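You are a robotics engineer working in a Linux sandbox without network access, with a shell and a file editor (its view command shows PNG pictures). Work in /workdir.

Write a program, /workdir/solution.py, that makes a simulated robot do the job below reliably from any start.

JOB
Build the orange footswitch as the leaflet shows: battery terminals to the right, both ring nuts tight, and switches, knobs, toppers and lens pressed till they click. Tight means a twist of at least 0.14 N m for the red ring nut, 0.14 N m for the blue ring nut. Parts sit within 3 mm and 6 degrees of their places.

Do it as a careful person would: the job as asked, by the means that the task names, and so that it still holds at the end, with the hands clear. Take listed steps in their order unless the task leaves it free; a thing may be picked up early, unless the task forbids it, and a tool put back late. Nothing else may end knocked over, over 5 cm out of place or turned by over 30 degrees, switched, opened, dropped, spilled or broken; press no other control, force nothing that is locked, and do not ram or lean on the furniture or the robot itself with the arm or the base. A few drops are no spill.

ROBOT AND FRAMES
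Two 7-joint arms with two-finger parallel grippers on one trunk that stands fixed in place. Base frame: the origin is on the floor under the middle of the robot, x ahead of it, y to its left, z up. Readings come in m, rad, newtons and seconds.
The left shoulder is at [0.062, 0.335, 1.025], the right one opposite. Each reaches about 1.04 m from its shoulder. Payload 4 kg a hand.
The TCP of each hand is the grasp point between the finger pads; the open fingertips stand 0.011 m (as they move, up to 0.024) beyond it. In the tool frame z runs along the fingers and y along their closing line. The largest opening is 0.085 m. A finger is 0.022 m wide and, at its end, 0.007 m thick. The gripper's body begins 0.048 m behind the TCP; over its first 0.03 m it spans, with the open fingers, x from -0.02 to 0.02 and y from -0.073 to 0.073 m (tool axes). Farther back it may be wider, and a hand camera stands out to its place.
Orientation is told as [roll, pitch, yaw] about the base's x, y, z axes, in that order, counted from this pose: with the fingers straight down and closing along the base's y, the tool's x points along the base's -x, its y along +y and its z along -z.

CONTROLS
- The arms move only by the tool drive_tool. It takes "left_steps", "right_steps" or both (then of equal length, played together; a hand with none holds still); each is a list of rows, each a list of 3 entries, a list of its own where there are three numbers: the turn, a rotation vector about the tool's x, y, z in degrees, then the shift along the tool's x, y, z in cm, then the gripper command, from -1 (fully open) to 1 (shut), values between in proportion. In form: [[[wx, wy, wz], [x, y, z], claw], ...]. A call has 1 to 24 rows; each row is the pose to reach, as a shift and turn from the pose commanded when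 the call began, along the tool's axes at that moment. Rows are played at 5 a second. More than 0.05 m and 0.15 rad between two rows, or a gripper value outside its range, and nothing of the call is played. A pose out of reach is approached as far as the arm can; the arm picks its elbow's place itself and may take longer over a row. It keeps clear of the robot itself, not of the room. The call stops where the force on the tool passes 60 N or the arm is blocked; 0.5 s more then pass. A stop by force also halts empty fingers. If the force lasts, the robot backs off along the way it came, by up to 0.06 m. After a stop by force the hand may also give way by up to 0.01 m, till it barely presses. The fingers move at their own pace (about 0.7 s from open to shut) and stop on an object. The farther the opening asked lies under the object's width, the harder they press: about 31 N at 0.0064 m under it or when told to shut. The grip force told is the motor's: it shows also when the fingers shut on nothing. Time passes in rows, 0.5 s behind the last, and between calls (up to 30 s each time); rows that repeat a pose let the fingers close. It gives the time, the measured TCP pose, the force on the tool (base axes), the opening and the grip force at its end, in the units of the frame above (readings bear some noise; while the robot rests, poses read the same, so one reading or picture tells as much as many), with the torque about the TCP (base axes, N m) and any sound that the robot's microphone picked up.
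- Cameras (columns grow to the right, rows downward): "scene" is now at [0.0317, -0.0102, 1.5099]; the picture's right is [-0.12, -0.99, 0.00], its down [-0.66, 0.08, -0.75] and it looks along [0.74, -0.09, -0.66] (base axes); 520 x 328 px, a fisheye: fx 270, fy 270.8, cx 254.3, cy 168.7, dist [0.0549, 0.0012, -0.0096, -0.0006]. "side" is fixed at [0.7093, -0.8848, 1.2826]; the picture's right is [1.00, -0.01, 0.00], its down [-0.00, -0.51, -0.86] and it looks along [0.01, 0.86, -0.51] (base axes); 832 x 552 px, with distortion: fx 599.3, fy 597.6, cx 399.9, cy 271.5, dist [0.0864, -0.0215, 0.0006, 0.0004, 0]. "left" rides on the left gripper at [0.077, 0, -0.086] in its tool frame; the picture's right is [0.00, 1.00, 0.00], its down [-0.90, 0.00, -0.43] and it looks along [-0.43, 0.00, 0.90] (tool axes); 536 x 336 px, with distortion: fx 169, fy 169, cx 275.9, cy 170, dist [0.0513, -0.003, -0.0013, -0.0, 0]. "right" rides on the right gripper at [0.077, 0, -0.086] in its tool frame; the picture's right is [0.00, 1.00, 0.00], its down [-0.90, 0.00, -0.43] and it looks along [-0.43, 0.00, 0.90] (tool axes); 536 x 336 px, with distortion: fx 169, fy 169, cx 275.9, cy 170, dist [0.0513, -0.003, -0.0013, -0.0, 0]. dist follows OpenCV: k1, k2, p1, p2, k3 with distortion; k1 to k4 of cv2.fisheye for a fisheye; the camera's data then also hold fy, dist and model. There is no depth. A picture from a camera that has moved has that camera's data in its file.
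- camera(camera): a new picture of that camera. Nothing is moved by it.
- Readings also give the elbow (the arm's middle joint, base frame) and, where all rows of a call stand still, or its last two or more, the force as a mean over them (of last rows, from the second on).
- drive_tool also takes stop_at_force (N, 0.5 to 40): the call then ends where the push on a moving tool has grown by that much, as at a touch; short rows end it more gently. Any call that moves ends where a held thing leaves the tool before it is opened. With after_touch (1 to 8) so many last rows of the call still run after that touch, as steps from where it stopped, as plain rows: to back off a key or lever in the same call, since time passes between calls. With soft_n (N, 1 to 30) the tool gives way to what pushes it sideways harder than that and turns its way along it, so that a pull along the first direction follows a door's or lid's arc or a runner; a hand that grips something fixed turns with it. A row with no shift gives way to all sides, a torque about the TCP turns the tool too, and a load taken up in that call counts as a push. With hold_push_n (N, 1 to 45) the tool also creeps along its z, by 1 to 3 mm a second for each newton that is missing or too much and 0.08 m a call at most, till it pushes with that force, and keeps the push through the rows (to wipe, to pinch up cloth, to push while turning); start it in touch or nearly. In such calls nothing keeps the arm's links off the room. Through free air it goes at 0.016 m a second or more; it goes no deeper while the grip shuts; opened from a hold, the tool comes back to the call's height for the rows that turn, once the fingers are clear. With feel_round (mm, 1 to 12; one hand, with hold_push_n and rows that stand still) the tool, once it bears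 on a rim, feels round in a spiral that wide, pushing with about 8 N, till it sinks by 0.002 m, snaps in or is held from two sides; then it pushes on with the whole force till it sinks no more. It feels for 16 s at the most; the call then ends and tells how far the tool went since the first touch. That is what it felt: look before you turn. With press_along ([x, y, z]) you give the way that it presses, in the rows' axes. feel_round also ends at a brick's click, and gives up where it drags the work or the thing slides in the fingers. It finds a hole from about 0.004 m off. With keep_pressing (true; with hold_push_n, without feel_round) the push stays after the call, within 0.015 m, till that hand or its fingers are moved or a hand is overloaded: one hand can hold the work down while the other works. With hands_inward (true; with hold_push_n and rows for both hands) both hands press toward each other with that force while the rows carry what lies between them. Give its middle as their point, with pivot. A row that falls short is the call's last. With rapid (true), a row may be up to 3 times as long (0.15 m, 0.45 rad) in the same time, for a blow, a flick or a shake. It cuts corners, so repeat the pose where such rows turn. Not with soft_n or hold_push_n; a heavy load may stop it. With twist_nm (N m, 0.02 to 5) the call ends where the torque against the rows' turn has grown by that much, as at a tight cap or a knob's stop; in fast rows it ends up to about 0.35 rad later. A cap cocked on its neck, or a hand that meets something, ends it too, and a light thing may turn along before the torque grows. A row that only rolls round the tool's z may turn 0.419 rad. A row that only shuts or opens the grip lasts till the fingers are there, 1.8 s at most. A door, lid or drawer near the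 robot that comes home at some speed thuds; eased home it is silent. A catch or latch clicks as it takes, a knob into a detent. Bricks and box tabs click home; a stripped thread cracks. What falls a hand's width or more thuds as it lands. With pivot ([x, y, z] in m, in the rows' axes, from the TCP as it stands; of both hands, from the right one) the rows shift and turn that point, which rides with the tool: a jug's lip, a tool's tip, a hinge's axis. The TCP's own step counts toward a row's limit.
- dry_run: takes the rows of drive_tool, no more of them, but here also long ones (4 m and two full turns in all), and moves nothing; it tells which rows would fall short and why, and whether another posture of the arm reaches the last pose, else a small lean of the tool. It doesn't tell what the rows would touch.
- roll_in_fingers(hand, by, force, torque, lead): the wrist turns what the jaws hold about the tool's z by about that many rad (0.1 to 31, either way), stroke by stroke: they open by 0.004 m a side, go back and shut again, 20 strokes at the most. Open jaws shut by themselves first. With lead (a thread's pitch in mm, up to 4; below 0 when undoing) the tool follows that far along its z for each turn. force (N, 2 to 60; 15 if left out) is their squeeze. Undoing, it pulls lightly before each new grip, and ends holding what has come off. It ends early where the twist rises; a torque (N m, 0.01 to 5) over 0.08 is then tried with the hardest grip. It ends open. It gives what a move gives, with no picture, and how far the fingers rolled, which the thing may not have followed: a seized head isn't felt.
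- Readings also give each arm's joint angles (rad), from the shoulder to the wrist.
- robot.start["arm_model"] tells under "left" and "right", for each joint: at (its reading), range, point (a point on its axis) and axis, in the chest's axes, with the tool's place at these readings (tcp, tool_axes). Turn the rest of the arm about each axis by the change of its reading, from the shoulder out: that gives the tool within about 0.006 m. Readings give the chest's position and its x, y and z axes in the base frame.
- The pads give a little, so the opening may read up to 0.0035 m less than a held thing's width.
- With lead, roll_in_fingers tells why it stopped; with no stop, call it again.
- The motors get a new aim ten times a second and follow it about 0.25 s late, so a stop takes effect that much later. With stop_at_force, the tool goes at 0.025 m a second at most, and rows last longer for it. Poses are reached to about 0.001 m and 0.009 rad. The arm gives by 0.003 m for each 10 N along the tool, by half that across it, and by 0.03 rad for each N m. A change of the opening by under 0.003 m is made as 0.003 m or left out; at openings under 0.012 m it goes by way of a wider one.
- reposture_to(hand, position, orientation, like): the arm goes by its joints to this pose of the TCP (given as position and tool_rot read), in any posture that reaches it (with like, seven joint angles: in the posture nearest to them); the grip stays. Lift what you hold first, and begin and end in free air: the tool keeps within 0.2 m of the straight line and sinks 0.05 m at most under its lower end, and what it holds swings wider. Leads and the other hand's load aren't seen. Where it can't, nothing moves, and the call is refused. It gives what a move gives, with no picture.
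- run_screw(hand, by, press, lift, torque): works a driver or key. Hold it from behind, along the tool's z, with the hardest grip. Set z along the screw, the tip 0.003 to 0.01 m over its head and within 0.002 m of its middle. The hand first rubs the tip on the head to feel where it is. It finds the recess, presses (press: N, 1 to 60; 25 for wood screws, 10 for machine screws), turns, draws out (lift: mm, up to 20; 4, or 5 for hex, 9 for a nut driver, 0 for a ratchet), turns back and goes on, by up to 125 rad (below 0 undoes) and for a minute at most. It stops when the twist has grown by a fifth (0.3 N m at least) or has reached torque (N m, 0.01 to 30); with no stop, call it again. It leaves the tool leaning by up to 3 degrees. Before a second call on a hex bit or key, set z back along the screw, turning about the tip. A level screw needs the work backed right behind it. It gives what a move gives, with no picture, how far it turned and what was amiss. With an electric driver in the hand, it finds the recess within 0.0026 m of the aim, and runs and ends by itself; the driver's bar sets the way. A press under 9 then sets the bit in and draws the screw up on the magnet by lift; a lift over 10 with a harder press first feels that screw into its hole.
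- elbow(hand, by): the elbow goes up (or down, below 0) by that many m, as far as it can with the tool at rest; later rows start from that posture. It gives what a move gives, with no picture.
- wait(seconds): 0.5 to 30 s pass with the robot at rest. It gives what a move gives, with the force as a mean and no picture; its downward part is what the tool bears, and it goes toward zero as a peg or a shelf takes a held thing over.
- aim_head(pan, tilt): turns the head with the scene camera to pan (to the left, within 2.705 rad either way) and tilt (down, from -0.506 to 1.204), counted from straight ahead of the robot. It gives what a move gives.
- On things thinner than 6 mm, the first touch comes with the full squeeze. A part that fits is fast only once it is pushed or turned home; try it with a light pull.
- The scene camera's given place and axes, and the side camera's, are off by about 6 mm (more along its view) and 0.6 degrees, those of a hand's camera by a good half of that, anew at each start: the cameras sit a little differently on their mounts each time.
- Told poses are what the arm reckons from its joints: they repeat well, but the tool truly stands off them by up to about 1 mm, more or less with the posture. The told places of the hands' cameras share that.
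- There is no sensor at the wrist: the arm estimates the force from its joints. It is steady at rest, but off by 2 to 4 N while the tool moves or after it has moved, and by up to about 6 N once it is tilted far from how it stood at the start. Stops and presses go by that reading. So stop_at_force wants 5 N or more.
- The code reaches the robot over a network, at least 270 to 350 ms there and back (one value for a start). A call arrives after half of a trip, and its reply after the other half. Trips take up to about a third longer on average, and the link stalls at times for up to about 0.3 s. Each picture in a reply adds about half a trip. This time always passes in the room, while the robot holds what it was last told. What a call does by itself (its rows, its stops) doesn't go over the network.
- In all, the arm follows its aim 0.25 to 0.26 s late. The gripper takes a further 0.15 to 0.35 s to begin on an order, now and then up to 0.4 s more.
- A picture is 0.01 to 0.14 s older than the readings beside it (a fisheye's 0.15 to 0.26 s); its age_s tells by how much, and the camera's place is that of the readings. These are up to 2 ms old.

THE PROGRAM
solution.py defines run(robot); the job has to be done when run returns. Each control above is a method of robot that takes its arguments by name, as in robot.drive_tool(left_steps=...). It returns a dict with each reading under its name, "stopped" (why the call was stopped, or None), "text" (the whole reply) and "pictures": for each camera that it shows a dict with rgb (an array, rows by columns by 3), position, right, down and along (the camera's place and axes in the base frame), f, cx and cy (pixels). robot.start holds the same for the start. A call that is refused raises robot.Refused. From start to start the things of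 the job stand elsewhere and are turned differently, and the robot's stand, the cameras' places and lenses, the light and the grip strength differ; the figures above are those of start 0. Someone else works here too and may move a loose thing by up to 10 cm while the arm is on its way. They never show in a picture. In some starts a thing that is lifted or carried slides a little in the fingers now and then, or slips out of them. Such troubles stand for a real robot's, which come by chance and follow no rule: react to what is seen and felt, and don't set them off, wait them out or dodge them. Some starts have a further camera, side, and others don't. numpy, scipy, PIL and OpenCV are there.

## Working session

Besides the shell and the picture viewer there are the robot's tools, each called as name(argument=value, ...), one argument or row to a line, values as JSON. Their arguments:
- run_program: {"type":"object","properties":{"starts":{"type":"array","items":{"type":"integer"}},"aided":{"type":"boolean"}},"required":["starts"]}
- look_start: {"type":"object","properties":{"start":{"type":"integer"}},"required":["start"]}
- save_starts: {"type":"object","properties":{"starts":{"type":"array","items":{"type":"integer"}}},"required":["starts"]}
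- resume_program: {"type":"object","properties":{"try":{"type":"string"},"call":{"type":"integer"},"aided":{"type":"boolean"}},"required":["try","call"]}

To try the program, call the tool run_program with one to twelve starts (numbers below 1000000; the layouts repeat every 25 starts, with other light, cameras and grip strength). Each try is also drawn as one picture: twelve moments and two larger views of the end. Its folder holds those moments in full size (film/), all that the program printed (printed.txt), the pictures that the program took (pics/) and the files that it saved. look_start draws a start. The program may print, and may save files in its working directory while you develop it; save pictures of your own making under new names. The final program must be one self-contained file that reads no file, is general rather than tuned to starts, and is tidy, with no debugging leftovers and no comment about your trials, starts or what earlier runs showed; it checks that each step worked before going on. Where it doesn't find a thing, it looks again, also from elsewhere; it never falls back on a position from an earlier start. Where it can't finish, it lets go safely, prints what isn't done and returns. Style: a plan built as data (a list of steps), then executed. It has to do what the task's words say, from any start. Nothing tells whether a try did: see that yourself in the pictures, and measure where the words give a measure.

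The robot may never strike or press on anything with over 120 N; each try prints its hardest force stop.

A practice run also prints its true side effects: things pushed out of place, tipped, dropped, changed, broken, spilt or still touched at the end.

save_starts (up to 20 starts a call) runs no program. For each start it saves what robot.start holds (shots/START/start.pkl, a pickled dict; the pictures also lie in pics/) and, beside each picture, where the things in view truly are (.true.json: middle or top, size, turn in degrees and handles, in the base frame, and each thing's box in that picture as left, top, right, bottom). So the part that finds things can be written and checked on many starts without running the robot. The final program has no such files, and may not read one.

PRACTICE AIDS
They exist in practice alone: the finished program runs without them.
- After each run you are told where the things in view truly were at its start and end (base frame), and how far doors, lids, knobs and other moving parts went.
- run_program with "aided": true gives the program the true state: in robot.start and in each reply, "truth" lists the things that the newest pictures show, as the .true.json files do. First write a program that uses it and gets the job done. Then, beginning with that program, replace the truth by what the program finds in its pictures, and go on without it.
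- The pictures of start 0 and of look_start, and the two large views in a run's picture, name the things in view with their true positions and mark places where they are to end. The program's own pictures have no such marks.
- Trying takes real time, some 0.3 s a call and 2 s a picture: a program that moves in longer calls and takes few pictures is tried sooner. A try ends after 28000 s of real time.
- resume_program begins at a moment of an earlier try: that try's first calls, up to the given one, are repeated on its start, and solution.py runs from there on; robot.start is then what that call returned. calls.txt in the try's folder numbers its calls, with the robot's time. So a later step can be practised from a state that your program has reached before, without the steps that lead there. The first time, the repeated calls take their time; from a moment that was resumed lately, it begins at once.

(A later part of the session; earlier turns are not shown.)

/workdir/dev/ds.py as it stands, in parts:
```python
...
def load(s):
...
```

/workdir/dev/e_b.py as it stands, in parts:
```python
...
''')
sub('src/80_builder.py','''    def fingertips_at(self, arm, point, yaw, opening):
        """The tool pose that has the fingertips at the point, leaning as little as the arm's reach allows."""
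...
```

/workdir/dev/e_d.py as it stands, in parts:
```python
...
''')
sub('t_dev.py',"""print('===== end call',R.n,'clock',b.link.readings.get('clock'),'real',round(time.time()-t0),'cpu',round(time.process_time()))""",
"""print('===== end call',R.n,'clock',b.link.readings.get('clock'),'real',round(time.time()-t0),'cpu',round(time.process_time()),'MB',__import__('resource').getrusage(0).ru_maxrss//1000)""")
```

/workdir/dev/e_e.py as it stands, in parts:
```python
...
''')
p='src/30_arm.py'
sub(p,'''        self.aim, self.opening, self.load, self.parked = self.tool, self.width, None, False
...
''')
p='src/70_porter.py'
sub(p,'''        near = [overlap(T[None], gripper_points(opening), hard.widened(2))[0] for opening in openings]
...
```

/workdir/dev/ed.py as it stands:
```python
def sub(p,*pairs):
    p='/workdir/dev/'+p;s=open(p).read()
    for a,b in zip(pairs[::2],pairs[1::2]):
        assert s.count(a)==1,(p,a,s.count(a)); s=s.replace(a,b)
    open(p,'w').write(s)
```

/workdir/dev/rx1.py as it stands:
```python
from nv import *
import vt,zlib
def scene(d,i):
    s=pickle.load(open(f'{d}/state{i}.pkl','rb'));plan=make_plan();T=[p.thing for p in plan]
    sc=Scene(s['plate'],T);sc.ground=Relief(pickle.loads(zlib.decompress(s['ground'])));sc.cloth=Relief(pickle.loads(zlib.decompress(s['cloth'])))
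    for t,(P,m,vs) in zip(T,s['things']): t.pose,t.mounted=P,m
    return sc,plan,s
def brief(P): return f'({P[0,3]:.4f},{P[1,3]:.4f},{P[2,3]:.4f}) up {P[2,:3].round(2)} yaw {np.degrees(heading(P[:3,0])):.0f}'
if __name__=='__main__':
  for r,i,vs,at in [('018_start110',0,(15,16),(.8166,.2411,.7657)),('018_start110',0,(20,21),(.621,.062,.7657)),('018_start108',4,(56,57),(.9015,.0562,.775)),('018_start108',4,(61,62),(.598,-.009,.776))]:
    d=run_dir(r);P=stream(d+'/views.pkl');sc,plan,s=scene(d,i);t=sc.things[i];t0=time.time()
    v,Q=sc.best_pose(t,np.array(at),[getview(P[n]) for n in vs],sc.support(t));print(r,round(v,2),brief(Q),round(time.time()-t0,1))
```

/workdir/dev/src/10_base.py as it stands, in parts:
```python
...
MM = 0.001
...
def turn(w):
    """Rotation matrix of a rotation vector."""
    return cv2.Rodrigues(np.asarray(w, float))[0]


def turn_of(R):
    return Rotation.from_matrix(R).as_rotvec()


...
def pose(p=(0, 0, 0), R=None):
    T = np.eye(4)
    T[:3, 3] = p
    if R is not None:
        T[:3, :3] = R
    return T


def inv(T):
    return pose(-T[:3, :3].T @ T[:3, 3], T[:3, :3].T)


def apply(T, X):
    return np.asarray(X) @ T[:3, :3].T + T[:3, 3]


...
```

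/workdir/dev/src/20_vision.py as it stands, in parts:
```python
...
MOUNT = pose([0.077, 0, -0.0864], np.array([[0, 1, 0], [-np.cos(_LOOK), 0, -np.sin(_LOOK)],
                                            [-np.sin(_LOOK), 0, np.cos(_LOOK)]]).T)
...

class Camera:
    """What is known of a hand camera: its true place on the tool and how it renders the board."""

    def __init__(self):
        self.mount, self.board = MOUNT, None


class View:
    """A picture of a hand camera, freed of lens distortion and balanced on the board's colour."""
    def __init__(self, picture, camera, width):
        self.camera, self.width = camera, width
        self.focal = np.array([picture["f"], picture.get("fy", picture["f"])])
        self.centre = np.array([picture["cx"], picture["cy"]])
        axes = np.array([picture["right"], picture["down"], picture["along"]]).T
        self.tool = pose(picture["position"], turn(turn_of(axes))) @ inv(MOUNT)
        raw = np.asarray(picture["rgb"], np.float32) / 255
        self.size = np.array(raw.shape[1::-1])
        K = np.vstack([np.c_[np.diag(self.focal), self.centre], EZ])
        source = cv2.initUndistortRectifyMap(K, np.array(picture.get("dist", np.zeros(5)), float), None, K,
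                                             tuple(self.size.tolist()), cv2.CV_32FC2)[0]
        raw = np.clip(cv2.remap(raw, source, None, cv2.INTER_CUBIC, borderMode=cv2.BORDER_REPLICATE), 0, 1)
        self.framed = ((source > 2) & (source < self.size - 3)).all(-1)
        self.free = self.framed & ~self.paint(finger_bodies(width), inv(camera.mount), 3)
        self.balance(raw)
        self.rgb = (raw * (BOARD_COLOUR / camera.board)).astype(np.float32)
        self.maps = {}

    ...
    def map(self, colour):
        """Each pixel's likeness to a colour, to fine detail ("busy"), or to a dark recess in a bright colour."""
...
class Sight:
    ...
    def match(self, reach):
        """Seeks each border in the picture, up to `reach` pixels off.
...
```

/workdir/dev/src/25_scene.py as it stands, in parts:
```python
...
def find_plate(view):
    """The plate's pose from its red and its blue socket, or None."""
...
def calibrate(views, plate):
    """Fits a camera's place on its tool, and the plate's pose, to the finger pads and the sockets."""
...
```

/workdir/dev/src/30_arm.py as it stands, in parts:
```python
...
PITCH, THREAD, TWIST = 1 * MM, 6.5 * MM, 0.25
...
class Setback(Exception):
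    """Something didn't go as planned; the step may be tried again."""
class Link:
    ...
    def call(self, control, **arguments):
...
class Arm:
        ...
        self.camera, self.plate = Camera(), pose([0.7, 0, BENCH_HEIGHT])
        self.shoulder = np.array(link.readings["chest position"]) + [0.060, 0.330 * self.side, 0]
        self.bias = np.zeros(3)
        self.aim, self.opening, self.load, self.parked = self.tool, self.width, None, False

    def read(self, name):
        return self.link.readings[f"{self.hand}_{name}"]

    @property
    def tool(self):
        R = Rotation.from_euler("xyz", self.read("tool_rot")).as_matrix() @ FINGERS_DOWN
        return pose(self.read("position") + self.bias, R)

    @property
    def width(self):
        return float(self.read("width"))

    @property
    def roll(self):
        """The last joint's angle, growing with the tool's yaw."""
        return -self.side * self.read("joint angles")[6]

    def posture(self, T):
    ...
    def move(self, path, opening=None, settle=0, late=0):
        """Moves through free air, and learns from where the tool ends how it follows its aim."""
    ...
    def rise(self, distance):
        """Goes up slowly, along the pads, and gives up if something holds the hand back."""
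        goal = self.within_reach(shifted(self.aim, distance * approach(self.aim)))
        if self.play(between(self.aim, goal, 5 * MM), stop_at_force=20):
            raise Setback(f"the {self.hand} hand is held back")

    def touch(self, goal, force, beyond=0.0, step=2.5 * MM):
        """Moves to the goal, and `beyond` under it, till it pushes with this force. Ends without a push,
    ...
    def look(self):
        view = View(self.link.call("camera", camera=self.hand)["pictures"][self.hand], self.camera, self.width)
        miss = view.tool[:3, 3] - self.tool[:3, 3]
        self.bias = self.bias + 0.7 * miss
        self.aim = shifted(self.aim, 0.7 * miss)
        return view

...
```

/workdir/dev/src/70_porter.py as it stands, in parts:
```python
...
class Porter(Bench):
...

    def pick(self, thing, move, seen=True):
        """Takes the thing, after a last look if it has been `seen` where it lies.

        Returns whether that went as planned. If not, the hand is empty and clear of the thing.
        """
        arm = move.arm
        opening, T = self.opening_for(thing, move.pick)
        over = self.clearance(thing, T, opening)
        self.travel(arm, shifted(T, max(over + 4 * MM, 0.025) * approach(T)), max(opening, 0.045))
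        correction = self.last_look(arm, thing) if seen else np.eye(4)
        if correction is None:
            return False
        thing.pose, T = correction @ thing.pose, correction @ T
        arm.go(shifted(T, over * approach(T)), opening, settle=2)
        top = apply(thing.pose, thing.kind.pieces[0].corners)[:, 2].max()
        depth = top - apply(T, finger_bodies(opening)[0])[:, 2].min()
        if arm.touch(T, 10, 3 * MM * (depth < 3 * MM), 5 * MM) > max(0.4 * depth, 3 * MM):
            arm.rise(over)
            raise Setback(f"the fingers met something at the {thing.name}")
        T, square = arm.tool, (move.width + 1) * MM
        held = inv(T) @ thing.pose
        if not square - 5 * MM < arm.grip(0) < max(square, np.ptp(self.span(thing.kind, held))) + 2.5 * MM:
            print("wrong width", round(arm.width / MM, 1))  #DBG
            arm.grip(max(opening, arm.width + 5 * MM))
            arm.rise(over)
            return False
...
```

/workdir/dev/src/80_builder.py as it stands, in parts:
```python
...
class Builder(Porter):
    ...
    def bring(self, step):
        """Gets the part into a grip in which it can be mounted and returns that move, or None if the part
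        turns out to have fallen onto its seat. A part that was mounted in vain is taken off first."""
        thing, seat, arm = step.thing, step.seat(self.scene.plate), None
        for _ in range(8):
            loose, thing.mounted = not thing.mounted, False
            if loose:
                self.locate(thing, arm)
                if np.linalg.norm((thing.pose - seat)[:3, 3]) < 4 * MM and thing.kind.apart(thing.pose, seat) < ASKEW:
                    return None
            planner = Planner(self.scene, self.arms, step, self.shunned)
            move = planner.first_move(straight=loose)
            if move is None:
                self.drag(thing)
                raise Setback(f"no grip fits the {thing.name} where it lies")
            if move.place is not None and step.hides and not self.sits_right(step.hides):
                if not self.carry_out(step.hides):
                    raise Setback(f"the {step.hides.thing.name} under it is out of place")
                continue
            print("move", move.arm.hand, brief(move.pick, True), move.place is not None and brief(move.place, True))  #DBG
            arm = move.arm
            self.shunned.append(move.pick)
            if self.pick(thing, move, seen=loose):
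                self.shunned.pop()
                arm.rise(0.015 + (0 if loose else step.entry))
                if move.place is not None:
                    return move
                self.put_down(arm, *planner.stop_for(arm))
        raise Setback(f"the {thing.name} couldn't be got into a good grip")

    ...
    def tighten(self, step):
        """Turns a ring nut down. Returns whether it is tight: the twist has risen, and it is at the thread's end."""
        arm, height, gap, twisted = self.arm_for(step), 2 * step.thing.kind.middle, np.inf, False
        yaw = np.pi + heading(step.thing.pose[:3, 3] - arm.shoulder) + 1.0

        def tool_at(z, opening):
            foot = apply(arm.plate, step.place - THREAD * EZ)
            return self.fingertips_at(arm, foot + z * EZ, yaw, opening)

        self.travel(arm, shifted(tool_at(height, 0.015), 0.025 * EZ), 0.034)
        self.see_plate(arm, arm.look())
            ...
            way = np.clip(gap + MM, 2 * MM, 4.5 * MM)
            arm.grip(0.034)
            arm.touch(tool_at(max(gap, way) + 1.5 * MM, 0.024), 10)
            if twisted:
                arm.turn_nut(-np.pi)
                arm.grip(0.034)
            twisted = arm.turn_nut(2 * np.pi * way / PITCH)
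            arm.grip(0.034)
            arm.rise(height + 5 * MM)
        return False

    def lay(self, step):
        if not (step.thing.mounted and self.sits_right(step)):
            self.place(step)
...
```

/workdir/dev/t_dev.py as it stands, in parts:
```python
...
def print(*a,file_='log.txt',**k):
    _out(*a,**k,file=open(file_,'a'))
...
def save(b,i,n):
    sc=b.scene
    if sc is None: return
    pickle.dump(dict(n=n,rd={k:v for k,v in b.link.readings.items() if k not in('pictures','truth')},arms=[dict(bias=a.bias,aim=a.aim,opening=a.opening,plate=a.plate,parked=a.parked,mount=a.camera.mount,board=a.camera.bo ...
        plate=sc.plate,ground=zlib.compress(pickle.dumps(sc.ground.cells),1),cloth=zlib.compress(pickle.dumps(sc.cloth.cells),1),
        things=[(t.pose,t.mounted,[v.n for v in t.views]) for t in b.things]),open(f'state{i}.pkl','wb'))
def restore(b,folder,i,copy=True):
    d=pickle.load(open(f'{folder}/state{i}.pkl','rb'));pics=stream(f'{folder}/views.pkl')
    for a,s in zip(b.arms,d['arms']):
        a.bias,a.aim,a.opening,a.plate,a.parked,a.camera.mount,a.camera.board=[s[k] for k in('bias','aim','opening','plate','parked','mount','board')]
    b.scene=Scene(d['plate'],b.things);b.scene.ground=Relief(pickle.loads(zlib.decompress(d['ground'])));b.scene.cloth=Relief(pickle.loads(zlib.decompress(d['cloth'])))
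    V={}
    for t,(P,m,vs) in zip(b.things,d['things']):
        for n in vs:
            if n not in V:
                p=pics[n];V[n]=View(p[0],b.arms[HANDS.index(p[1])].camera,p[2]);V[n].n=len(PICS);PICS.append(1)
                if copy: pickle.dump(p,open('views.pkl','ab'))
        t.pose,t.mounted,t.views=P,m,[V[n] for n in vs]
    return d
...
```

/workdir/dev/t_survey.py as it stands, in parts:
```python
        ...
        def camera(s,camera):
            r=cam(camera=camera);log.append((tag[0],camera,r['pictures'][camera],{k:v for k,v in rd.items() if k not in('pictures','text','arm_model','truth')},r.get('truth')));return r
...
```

save_starts(
  starts=[12003,12004,12005,12006,12007,13000,13001,13002,13003,13004,13005,13006,13007,13008,13009,13010,13011,13012,13013,13014],
)

```text
shots/12003: start.pkl, pics/000_scene.true.json, pics/000_right.true.json, pics/000_left.true.json, pics/000_side.true.json
shots/12004: start.pkl, pics/000_scene.true.json, pics/000_right.true.json, pics/000_left.true.json, pics/000_side.true.json
shots/12005: start.pkl, pics/000_scene.true.json, pics/000_right.true.json, pics/000_left.true.json, pics/000_side.true.json
shots/12006: start.pkl, pics/000_scene.true.json, pics/000_right.true.json, pics/000_left.true.json, pics/000_side.true.json
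shots/12007: start.pkl, pics/000_scene.true.json, pics/000_right.true.json, pics/000_left.true.json, pics/000_side.true.json
shots/13000: start.pkl, pics/000_scene.true.json, pics/000_right.true.json, pics/000_left.true.json, pics/000_side.true.json
shots/13001: start.pkl, pics/000_scene.true.json, pics/000_right.true.json, pics/000_left.true.json, pics/000_side.true.json
shots/13002: start.pkl, pics/000_scene.true.json, pics/000_right.true.json, pics/000_left.true.json, pics/000_side.true.json
shots/13003: start.pkl, pics/000_scene.true.json, pics/000_right.true.json, pics/000_left.true.json, pics/000_side.true.json
shots/13004: start.pkl, pics/000_scene.true.json, pics/000_right.true.json, pics/000_left.true.json, pics/000_side.true.json
shots/13005: start.pkl, pics/000_scene.true.json, pics/000_right.true.json, pics/000_left.true.json, pics/000_side.true.json
shots/13006: start.pkl, pics/000_scene.true.json, pics/000_right.true.json, pics/000_left.true.json, pics/000_side.true.json
shots/13007: start.pkl, pics/000_scene.true.json, pics/000_right.true.json, pics/000_left.true.json, pics/000_side.true.json
shots/13008: start.pkl, pics/000_scene.true.json, pics/000_right.true.json, pics/000_left.true.json, pics/000_side.true.json
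shots/13009: start.pkl, pics/000_scene.true.json, pics/000_right.true.json, pics/000_left.true.json, pics/000_side.true.json
shots/13010: start.pkl, pics/000_scene.true.json, pics/000_right.true.json, pics/000_left.true.json, pics/000_side.true.json
shots/13011: start.pkl, pics/000_scene.true.json, pics/000_right.true.json, pics/000_left.true.json, pics/000_side.true.json
shots/13012: start.pkl, pics/000_scene.true.json, pics/000_right.true.json, pics/000_left.true.json, pics/000_side.true.json
shots/13013: start.pkl, pics/000_scene.true.json, pics/000_right.true.json, pics/000_left.true.json, pics/000_side.true.json
shots/13014: start.pkl, pics/000_scene.true.json, pics/000_right.true.json, pics/000_left.true.json, pics/000_side.true.json
```

```bash
cd /workdir; python3 - <<'E'
import glob,re,numpy as np,pickle
from scipy.spatial.transform import Rotation as Ro
rows=[]
for f in glob.glob('shots/*/start.pkl'):
    s=pickle.load(open(f,'rb'));n=int(f.split('/')[1]);o=[]
    for h in('left','right'):
        R=Ro.from_euler('xyz',s[h+'_tool_rot']).as_matrix()@np.diag([-1,1,-1])
        p=s['pictures'][h]
        o.append((R.T@(np.array(p['position'])-s[h+'_position'])*1e3-[77,0,-86.4]).round(1))
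        o.append((R.T@p['along']).round(3))
    rows.append((n%25,n,o))
for k,n,o in sorted(rows,key=lambda r:r[:2]):
    if max(abs(o[0]).max(),abs(o[2]).max())>1.6 or k==3: print(k,n,*o)
print(len(rows))
s=pickle.load(open('shots/12003/start.pkl','rb'));print(s['text'][:2500]);print(s.keys())
E
```

```text
3 3 [-0.3 -0.3  0.2] [-0.431  0.     0.902] [ 0.1 -0.4 -0.5] [-0.431  0.001  0.902]
3 1003 [-0.4 -0.2 -0. ] [-0.432 -0.     0.902] [ 0.9 -0.7 -0.3] [-0.433 -0.     0.902]
3 6003 [ 0.  -0.2 -0.1] [-0.428  0.001  0.904] [ 0.4  0.5 -0.6] [-0.428  0.001  0.904]
3 6028 [-0.4 -0.2 -0.1] [-0.43   0.001  0.903] [-1.  -0.1 -0.7] [-0.43   0.001  0.903]
3 6053 [-0.5  0.2  0.1] [-0.431  0.     0.902] [-0.5 -1.  -0.6] [-0.43   0.002  0.903]
3 11003 [ 0.  -0.2  0.6] [-0.431  0.001  0.902] [0.  0.1 0.1] [-0.429  0.     0.903]
3 12003 [-1.9 -0.2  3.5] [-0.432 -0.     0.902] [-3.4 -0.2  7.5] [-0.43  -0.001  0.903]
3 13003 [-0.2 -0.1  0.1] [-0.429  0.001  0.903] [-0.3  0.4 -0.5] [-0.429  0.001  0.903]
5 1005 [-0.   0.1  0.1] [-0.43   0.     0.903] [2.2 0.  0.4] [-0.43   0.     0.903]
11 6036 [-0.3 -0.1  0.4] [-0.432 -0.001  0.902] [ 2.8 -0.4  0.7] [-0.433 -0.     0.902]
12 1012 [-0.9 -0.1  2.1] [-0.431 -0.     0.902] [ 0.2 -0.3 -0.3] [-0.43  -0.001  0.903]
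127
clock: 0.0
left_position: [0.4979, 0.2157, 1.0461]
left_tool_rot: [0.0, 0.002, -0.002]
left_contact_force: [0.0, 0.0, 0.0]
left_wrist_torque: [0.0, 0.0, 0.0]
left_width: 0.0852
left_gripper_force: 0.0
left_joint angles: [-0.414, 0.611, -1.197, 1.398, 0.564, 1.506, 2.393]
left_elbow: [0.2731, 0.434, 1.3731]
right_position: [0.4758, -0.2642, 1.0848]
right_tool_rot: [0.0, -0.004, 0.0]
right_contact_force: [0.0, 0.0, 0.0]
right_wrist_torque: [0.0, 0.0, 0.0]
right_width: 0.0852
right_gripper_force: 0.1
right_joint angles: [-0.552, 0.457, -1.121, 1.405, 0.412, 1.527, 2.597]
right_elbow: [0.2091, -0.4321, 1.4048]
chest position: [0.0, 0.0, 1.0249]
chest axes: [[1.0, 0.0, 0.0], [0.0, 1.0, 0.0], [0.0, 0.0, 1.0]]
head pan, tilt: [0.0, 0.92]
dict_keys(['stopped', 'text', 'clock', 'left_position', 'left_tool_rot', 'left_contact_force', 'left_wrist_torque', 'left_width', 'left_gripper_force', 'left_joint angles', 'left_elbow', 'right_position', 'right_tool_rot', 'right_contact_force', 'right_wrist_torque', 'right_width', 'right_gripper_force', 'right_joint angles', 'right_elbow', 'chest position', 'chest axes', 'head pan, tilt', 'pictures', 'arm_model'])
```

```bash
cd /workdir/dev; cat build.py cl.py | head -70; cat > tm.py <<'E'
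import re,sys,glob,pickle,os
src=''.join(open(f).read() for f in sorted(glob.glob('/workdir/dev/src/*.py')) if int(os.path.basename(f)[:2])<=25)
exec(src)
def stream(p,n=10**9):
    f=open(p,'rb');o=[]
    while len(o)<n:
        try:o.append(pickle.load(f))
        except EOFError:break
    return o
def offsets(d):
    L=open(d+'/replies.txt').read().split('\n');pics=stream(d+'/views.pkl',60);out=[]
    for a,b in zip(L,L[1:]):
        m=re.match(r'\s+view (\d+) (\w+) ',b)
        if m and int(m.group(1))<len(pics) and m.group(2)+'_steps' in a:
            v=re.findall(r'\[([-\d., e]+)\]',a.split('|t')[1]);p=np.array(eval(v[0]));P=pics[int(m.group(1))]
            ax=np.array([P[0][k] for k in('right','down','along')]).T;R=ax@MOUNT[:3,:3].T
            out.append((m.group(2),int(m.group(1)),R.T@(np.array(P[0]['position'])-p)-MOUNT[:3,3],P))
    return out
for d in sys.argv[1:]:
    O=offsets(d)
    for hand in('right','left'):
        o=[x for x in O if x[0]==hand];n=8 if hand=='right' else 7
        D=np.array([x[2] for x in o]);d8=D[:n].mean(0)
        res=[]
        for shift in(np.zeros(3),d8):
            cam=Camera();keep=MOUNT.copy();MOUNT[:3,3]+=shift
            views=[View(x[3][0],cam,x[3][2]) for x in o[:n]]
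            plate=find_plate(views[0]) if hand=='right' else plate0
            if plate is None: MOUNT[:]=keep;continue
            plate0=plate
            mount,P,share=calibrate(views[-7:],plate)
            res.append(f'{((mount-MOUNT)[:3,3]/MM).round(1)} {(P[:3,3]*1e3).round(1)} {share:.2f}');MOUNT[:]=keep
        print(d[-10:],hand,(d8/MM).round(1),(D.mean(0)/MM).round(1),*res,sep=' | ')
E
cd ../runs; python3 ../dev/tm.py 043_start12003 025_start7003 023_start1005 033_start89 025_start7004 025_start7005 025_start7006 025_start7007
```

```text
import sys,glob
files=sorted(glob.glob('/workdir/dev/src/*.py'))
upto=sys.argv[1] if len(sys.argv)>1 else '99'
s=''.join(open(f).read() for f in files if f.split('/')[-1][:2]<=upto)
if len(sys.argv)<=2: s=''.join(l for l in s.splitlines(True) if not l.rstrip().endswith('#DBG'))
for e in sys.argv[2:]: s+='\n'+open(e).read()
open('/workdir/solution.py','w').write(s)
# loader for clean runs
from rx1 import *
import json,os
class Run:
    def __init__(s,name):
        s.d='/workdir/runs/'+name;s.cam={'left':Camera(),'right':Camera()};s.cache={}
    def pic(s,n):
        f=[f for f in glob.glob(f'{s.d}/pics/{n:03d}_*.png') if 'left' in f or 'right' in f][0]
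        j=json.load(open(f[:-4]+'.json'));j['rgb']=np.array(Image.open(f).convert('RGB'))
        return j,('left' if 'left' in f else 'right')
    def view(s,n,w=WIDEST):
        if n not in s.cache:
            j,h=s.pic(n);s.cache[n]=View(j,s.cam[h],w);s.cache[n].n=n
        return s.cache[n]
    def ready(s,seek,right,left):
        plate=find_plate(s.view(seek));ps=[];views=[]
        for h,ns in (('right',right),('left',left)):
            seen=[s.view(n,w) for n,w in zip(ns,[.05,.025]+[WIDEST]*9)]
            s.cam[h].mount,P,share=calibrate(seen,plate);ps.append(P);views+=seen
        both=sum(ps);s.plan=make_plan();s.things=[p.thing for p in s.plan]
        s.scene=Scene(pose(both[:3,3]/2,turn(heading(both[:3,0])*EZ)),s.things);s.scene.find_cloth(views);s.views=views
        return s.scene
    def mount(s,k):
        for p in s.plan[:k]: p.thing.pose,p.thing.mounted=p.seat(s.scene.plate),True
start12003 | right | [-4.1 -0.2  7.6] | [-4.1 -0.2  7.5] | [ -3.    0.7 -11.5] [696.   -1.  752.3] 0.79 | [  4.8   1.3 -15.8] [696.3  -0.8 756.8] 0.89
start12003 | left | [-1.7 -0.1  4.1] | [-2.  -0.   3.8] | [ -1.9  -1.  -10.4] [ 6.948e+02 -5.000e-01  7.550e+02] 0.65 | [  1.1  -1.  -13. ] [ 6.949e+02 -3.000e-01  7.573e+02] 0.67
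_start7003 | right | [ 0.2 -0.1 -0.4] | [ 0.1 -0.1 -0.4] | [ 1.   0.9 -3.7] [ 6.959e+02 -2.000e-01  7.573e+02] 0.86 | [ 0.7  1.  -3.5] [ 6.959e+02 -2.000e-01  7.570e+02] 0.86
_start7003 | left | [-2.2  0.1  4.5] | [-2.2  0.1  4.4] | [ -2.    1.6 -10. ] [6.956e+02 4.000e-01 7.533e+02] 0.67 | [  2.1   1.8 -12.6] [6.957e+02 4.000e-01 7.561e+02] 0.70
_start1005 | right | [ 1.4 -0.2  0.4] | [ 1.5 -0.3  0.4] | [-3.7 -1.6  1.3] [ 695.7 -100.6  756.3] 0.84 | [-6.1 -1.6 -0.1] [ 695.4 -100.5  757.2] 0.85
_start1005 | left | [-0.3  0.1  0.1] | [-0.2  0.   0.1] | [-2.4 -1.2 -1.3] [ 695.9 -100.4  757.9] 0.69 | [-1.9 -1.3 -1.2] [ 695.9 -100.4  757.8] 0.68
33_start89 | right | [1.9 0.4 0.2] | [ 1.9 -0.2  0.2] | [-1.7  0.6 -2.7] [ 697.  -100.1  756.3] 0.87 | [-5.2 -0.6 -4.4] [ 696.8 -100.1  757.2] 0.88
33_start89 | left | [-0.1 -0.   0.3] | [-0.1 -0.   0.2] | [-2.4 -1.8 -0. ] [ 696.4 -100.   757.3] 0.72 | [-2.2 -1.7 -0.2] [ 696.5 -100.   757.5] 0.73Traceback (most recent call last):
  File "/workdir/runs/../dev/tm.py", line 20, in <module>
    O=offsets(d)
  File "/workdir/runs/../dev/tm.py", line 11, in offsets
    L=open(d+'/replies.txt').read().split('\n');pics=stream(d+'/views.pkl',60);out=[]
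      ~~~~^^^^^^^^^^^^^^^^^^
FileNotFoundError: [Errno 2] No such file or directory: '025_start7004/replies.txt'
```

```bash
cd /workdir/runs; python3 - <<'E'
import glob,re,numpy as np
first=[];last=[];n=[]
for f in sorted(glob.glob('0[2-4]*/log.txt')):
    for blk in open(f).read().split('=====')[1:]:
        g=re.findall(r'\nnut (-?[\d.]+) (\w+)',blk)
        if g: first.append(float(g[0][0]));last.append(float(g[-1][0]));n.append(len(g))
print(len(first),np.percentile(first,[0,2,10,50,90,100]),np.percentile(last,[0,2,10,50,90,100]),np.bincount(n))
E
cd ../dev; grep -n "View(\|\.tool\b" src/2*.py rx1.py 2>/dev/null | grep -v "arm\.tool" | head -20; cat ed.py; sed -n 1,40p src/10_base.py
```

```text
46 [0.2  3.53 5.45 6.   6.6  6.9 ] [-1.9  -0.82 -0.5   0.05  0.55  0.8 ] [ 0  0  0  0 44  0  2]
src/20_vision.py:106:        self.tool = pose(picture["position"], turn(turn_of(axes))) @ inv(MOUNT)
src/20_vision.py:121:        return self.tool @ self.camera.mount
src/25_scene.py:93:                + [Sight(v, PLATE, inv(v.tool @ mount) @ P, v.free) for v in views])
def sub(p,*pairs):
    p='/workdir/dev/'+p;s=open(p).read()
    for a,b in zip(pairs[::2],pairs[1::2]):
        assert s.count(a)==1,(p,a,s.count(a)); s=s.replace(a,b)
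    open(p,'w').write(s)
"""Builds the orange footswitch with two arms and their hand cameras.

make_plan() lists the leaflet's steps and Builder carries them out. For each part it fits a model to
close pictures, plans a grip (by way of the board if the part has to be turned or handed on), mounts
the part, and checks the result: by sight if it is laid, by its click if it is pressed, and by twist and
height if it is screwed down.
"""
import collections
import functools
import itertools
import re

import cv2
import numpy as np
from scipy.optimize import linear_sum_assignment, linprog
from scipy.spatial import ConvexHull
from scipy.spatial.transform import Rotation

# ------------------------------------------------------------------ geometry

MM = 0.001
DEG = np.pi / 180
EX, EY, EZ = np.eye(3)
HANDS = ("left", "right")


def first(pair):
    return pair[0]


def unit(v):
    return np.asarray(v, float) / (np.linalg.norm(v, axis=-1, keepdims=True) + 1e-12)


def turn(w):
    """Rotation matrix of a rotation vector."""
    return cv2.Rodrigues(np.asarray(w, float))[0]


def turn_of(R):
```

```bash
cd /workdir/dev; python3 - <<'E'
from ed import sub
sub('src/20_vision.py',
'''class Camera:
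    """What is known of a hand camera: its true place on the tool and how it renders the board."""

    def __init__(self):
        self.mount, self.board = MOUNT, None
''','''def told_pose(picture):
    axes = np.array([picture["right"], picture["down"], picture["along"]]).T
    return pose(picture["position"], turn(turn_of(axes)))


class Camera:
    """What is known of a hand camera: its told and its true place on the tool, and how it renders the board."""

    def __init__(self):
        self.told, self.mount, self.board, self.places = MOUNT, MOUNT, None, []

    def note(self, picture, tcp):
        """Learns the told place from the first pictures, over which the noise in the TCP's readings evens out."""
        if len(self.places) < 7:
            self.places.append(-MOUNT[:3, :3] @ apply(inv(told_pose(picture)), np.array(tcp)))
            self.told = pose(np.mean(self.places, 0), MOUNT[:3, :3])
''',
'''        self.camera, self.width = camera, width
''','''        self.camera, self.width, self.told = camera, width, told_pose(picture)
''',
'''        axes = np.array([picture["right"], picture["down"], picture["along"]]).T
        self.tool = pose(picture["position"], turn(turn_of(axes))) @ inv(MOUNT)
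''','',
'''    @property
    def eye(self):
''','''    @property
    def tool(self):
        return self.told @ inv(self.camera.told)

    @property
    def eye(self):
''')
sub('src/30_arm.py',
'''        view = View(self.link.call("camera", camera=self.hand)["pictures"][self.hand], self.camera, self.width)
''','''        picture = self.link.call("camera", camera=self.hand)["pictures"][self.hand]
        self.camera.note(picture, self.read("position"))
        view = View(picture, self.camera, self.width)
''')
sub('src/70_porter.py',
'''    def pick(self, thing, move, seen=True):
        """Takes the thing, after a last look if it has been `seen` where it lies.
''','''    def pick(self, thing, move, seen, again):
        """Takes the thing, after a last look if it has been `seen` where it lies. The fingers reach right down
        to what a thin thing lies on, and to what a flat one lies on if it is tried `again`.
''',
'''        if arm.touch(T, 10, 3 * MM * (depth < 3 * MM), 5 * MM) > max(0.4 * depth, 3 * MM):
''','''        shallow = depth < (7 if again else 3) * MM
        if arm.touch(T, 10, 3 * MM * shallow, 5 * MM) > max(0.4 * depth, 3 * MM):
''')
sub('src/80_builder.py',
'''            arm = move.arm
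            self.shunned.append(move.pick)
            if self.pick(thing, move, seen=loose):
''','''            arm, again = move.arm, bool(self.shunned or step.setbacks)
            self.shunned.append(move.pick)
            if self.pick(thing, move, loose, again):
''',
'''        """Turns a ring nut down. Returns whether it is tight: the twist has risen, and it is at the thread's end."""
''','''        """Turns a ring nut down till it is tight: the twist has risen, and it is at the thread's end.
        Returns False if it doesn't take the thread, so that it can still be lifted off."""
''',
'''            arm.rise(height + 5 * MM)
        return False
''','''            arm.rise(height + 5 * MM)
        if gap < THREAD - 2 * MM:
            raise Setback(f"the {step.thing.name} isn't tight yet")
        return False
''')
sub('t_dev.py','mount=a.camera.mount,board=a.camera.board)','mount=a.camera.mount,board=a.camera.board,told=a.camera.told)',
"'mount','board')]\n","'mount','board')]\n        a.camera.told=s.get('told',MOUNT);a.camera.places=[0]*7\n")
E
sed -n 40,75p src/10_base.py
cat > tm2.py <<'E'
import re,sys,glob,pickle,os
src=''.join(open(f).read() for f in sorted(glob.glob('/workdir/dev/src/*.py')) if int(os.path.basename(f)[:2])<=25)
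exec(src)
np.set_printoptions(suppress=True,linewidth=200)
def stream(p,n=10**9):
    f=open(p,'rb');o=[]
    while len(o)<n:
        try:o.append(pickle.load(f))
        except EOFError:break
    return o
def one(d):
    L=open(d+'/replies.txt').read().split('\n');pics=stream(d+'/views.pkl',15);O=[];tcp={}
    if len(pics)<15 or 'calib right' not in open(d+'/log.txt').read(300) or [p[1] for p in pics]!=['right']*8+['left']*7: return
    for a in L[:60]:
        m=re.match(r'\s+view (\d+) (\w+) ',a)
        if m and int(m.group(1))<15: O.append((m.group(2),tcp[m.group(2)],pics[int(m.group(1))]))
        elif '_steps' in a: tcp['left' if 'left_steps' in a else 'right']=eval(re.findall(r'\[([-\d., e]+)\]',a.split('|t')[1])[0])
    if len(O)<15: return
    out=[]
    for new in(0,1):
      for hand in('right','left'):
        cam=Camera();views=[]
        for h,p,P in O:
            if h==hand:
                if new: cam.note(P[0],p)
                views.append(View(P[0],cam,P[2]))
                if len(views)==1 and hand=='right': plate=find_plate(views[0])
        mount,Q,share=calibrate(views[-7:],plate)
        out+=[(Q[2,3]-.757)*1e3,share]
    return d,out
if __name__=='__main__':
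    from multiprocessing import Pool
    ds={d.split('start')[1]:d for d in sorted(glob.glob('/workdir/runs/0[2-4]*')) if os.path.exists(d+'/views.pkl')}
    R=[r for r in Pool(6).map(one,list(ds.values())) if r]
    A=np.array([r[1] for r in R]);print(len(A));print(A.mean(0).round(2),A.std(0).round(2),A.min(0).round(2),A.max(0).round(2),sep='\n')
    print('arm diff',(A[:,0]-A[:,2]).std().round(2),(A[:,4]-A[:,6]).std().round(2))
    for d,o in R:
        if max(abs(np.array(o)[::2]))>1.4: print(d[-14:],np.round(o,2))
E
nproc; OMP_NUM_THREADS=1 timeout 400 python3 tm2.py
```

```text
def turn_of(R):
    return Rotation.from_matrix(R).as_rotvec()


def angle(a, b):
    return float(np.arccos(np.clip(unit(a) @ unit(b), -1, 1)))


def wrap(a, period=2 * np.pi):
    return (a + period / 2) % period - period / 2


def swing(a, b):
    """Rotation vector of the shortest turn from direction a to direction b."""
    axis = np.cross(a, b)
    if np.linalg.norm(axis) < 1e-9:
        axis = np.cross(a, EX if abs(unit(a)[0]) < 0.9 else EY)
    return unit(axis) * angle(a, b)


def pose(p=(0, 0, 0), R=None):
    T = np.eye(4)
    T[:3, 3] = p
    if R is not None:
        T[:3, :3] = R
    return T


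def inv(T):
    return pose(-T[:3, :3].T @ T[:3, 3], T[:3, :3].T)


def apply(T, X):
    return np.asarray(X) @ T[:3, :3].T + T[:3, 3]


2
61
[ 0.39  0.85  0.12  0.73 -0.01  0.85  0.31  0.74]
[0.81 0.03 0.76 0.05 0.38 0.03 0.52 0.04]
[-4.71  0.78 -3.7   0.64 -0.93  0.77 -1.35  0.65]
[1.7  0.91 1.29 0.83 0.95 0.91 1.32 0.83]
arm diff 0.92 0.65
/025_start7003 [ 0.28  0.86 -3.7   0.67 -0.07  0.86 -0.9   0.7 ]
ns/030_start72 [ 0.33  0.88 -1.65  0.71 -0.46  0.88 -1.35  0.73]
s/040_start403 [1.7  0.79 0.47 0.73 0.95 0.79 0.51 0.73]
043_start12003 [-4.71  0.79 -2.01  0.65 -0.24  0.88  0.37  0.67]
```

```bash
cd /workdir/dev; python3 build.py; python3 lint.py; python3 -m pyflakes ../solution.py; cp ../solution.py old/solution_044.py; cp -r src old/src_v10; diff old/solution_042.py ../solution.py
```

```text
undefined set()
once []
attrs stored only set()
long []
blank [] [16]
303a304,308
> def told_pose(picture):
>     axes = np.array([picture["right"], picture["down"], picture["along"]]).T
>     return pose(picture["position"], turn(turn_of(axes)))
> 
> 
305c310
<     """What is known of a hand camera: its true place on the tool and how it renders the board."""
---
>     """What is known of a hand camera: its told and its true place on the tool, and how it renders the board."""
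308c313,319
<         self.mount, self.board = MOUNT, None
---
>         self.told, self.mount, self.board, self.places = MOUNT, MOUNT, None, []
> 
>     def note(self, picture, tcp):
>         """Learns the told place from the first pictures, over which the noise in the TCP's readings evens out."""
>         if len(self.places) < 7:
>             self.places.append(-MOUNT[:3, :3] @ apply(inv(told_pose(picture)), np.array(tcp)))
>             self.told = pose(np.mean(self.places, 0), MOUNT[:3, :3])
315c326
<         self.camera, self.width = camera, width
---
>         self.camera, self.width, self.told = camera, width, told_pose(picture)
318,319d328
<         axes = np.array([picture["right"], picture["down"], picture["along"]]).T
<         self.tool = pose(picture["position"], turn(turn_of(axes))) @ inv(MOUNT)
332a342,345
>     def tool(self):
>         return self.told @ inv(self.camera.told)
> 
>     @property
1117c1130,1132
<         view = View(self.link.call("camera", camera=self.hand)["pictures"][self.hand], self.camera, self.width)
---
>         picture = self.link.call("camera", camera=self.hand)["pictures"][self.hand]
>         self.camera.note(picture, self.read("position"))
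>         view = View(picture, self.camera, self.width)
1666,1667c1681,1683
<     def pick(self, thing, move, seen=True):
<         """Takes the thing, after a last look if it has been `seen` where it lies.
---
>     def pick(self, thing, move, seen, again):
>         """Takes the thing, after a last look if it has been `seen` where it lies. The fingers reach right down
>         to what a thin thing lies on, and to what a flat one lies on if it is tried `again`.
1682c1698,1699
<         if arm.touch(T, 10, 3 * MM * (depth < 3 * MM), 5 * MM) > max(0.4 * depth, 3 * MM):
---
>         shallow = depth < (7 if again else 3) * MM
>         if arm.touch(T, 10, 3 * MM * shallow, 5 * MM) > max(0.4 * depth, 3 * MM):
1824c1841
<             arm = move.arm
---
>             arm, again = move.arm, bool(self.shunned or step.setbacks)
1826c1843
<             if self.pick(thing, move, seen=loose):
---
>             if self.pick(thing, move, loose, again):
1899c1916,1917
<         """Turns a ring nut down. Returns whether it is tight: the twist has risen, and it is at the thread's end."""
---
>         """Turns a ring nut down till it is tight: the twist has risen, and it is at the thread's end.
>         Returns False if it doesn't take the thread, so that it can still be lifted off."""
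1926a1945,1946
>         if gap < THREAD - 2 * MM:
>             raise Setback(f"the {step.thing.name} isn't tight yet")
python3.13: No module named pyflakes
```

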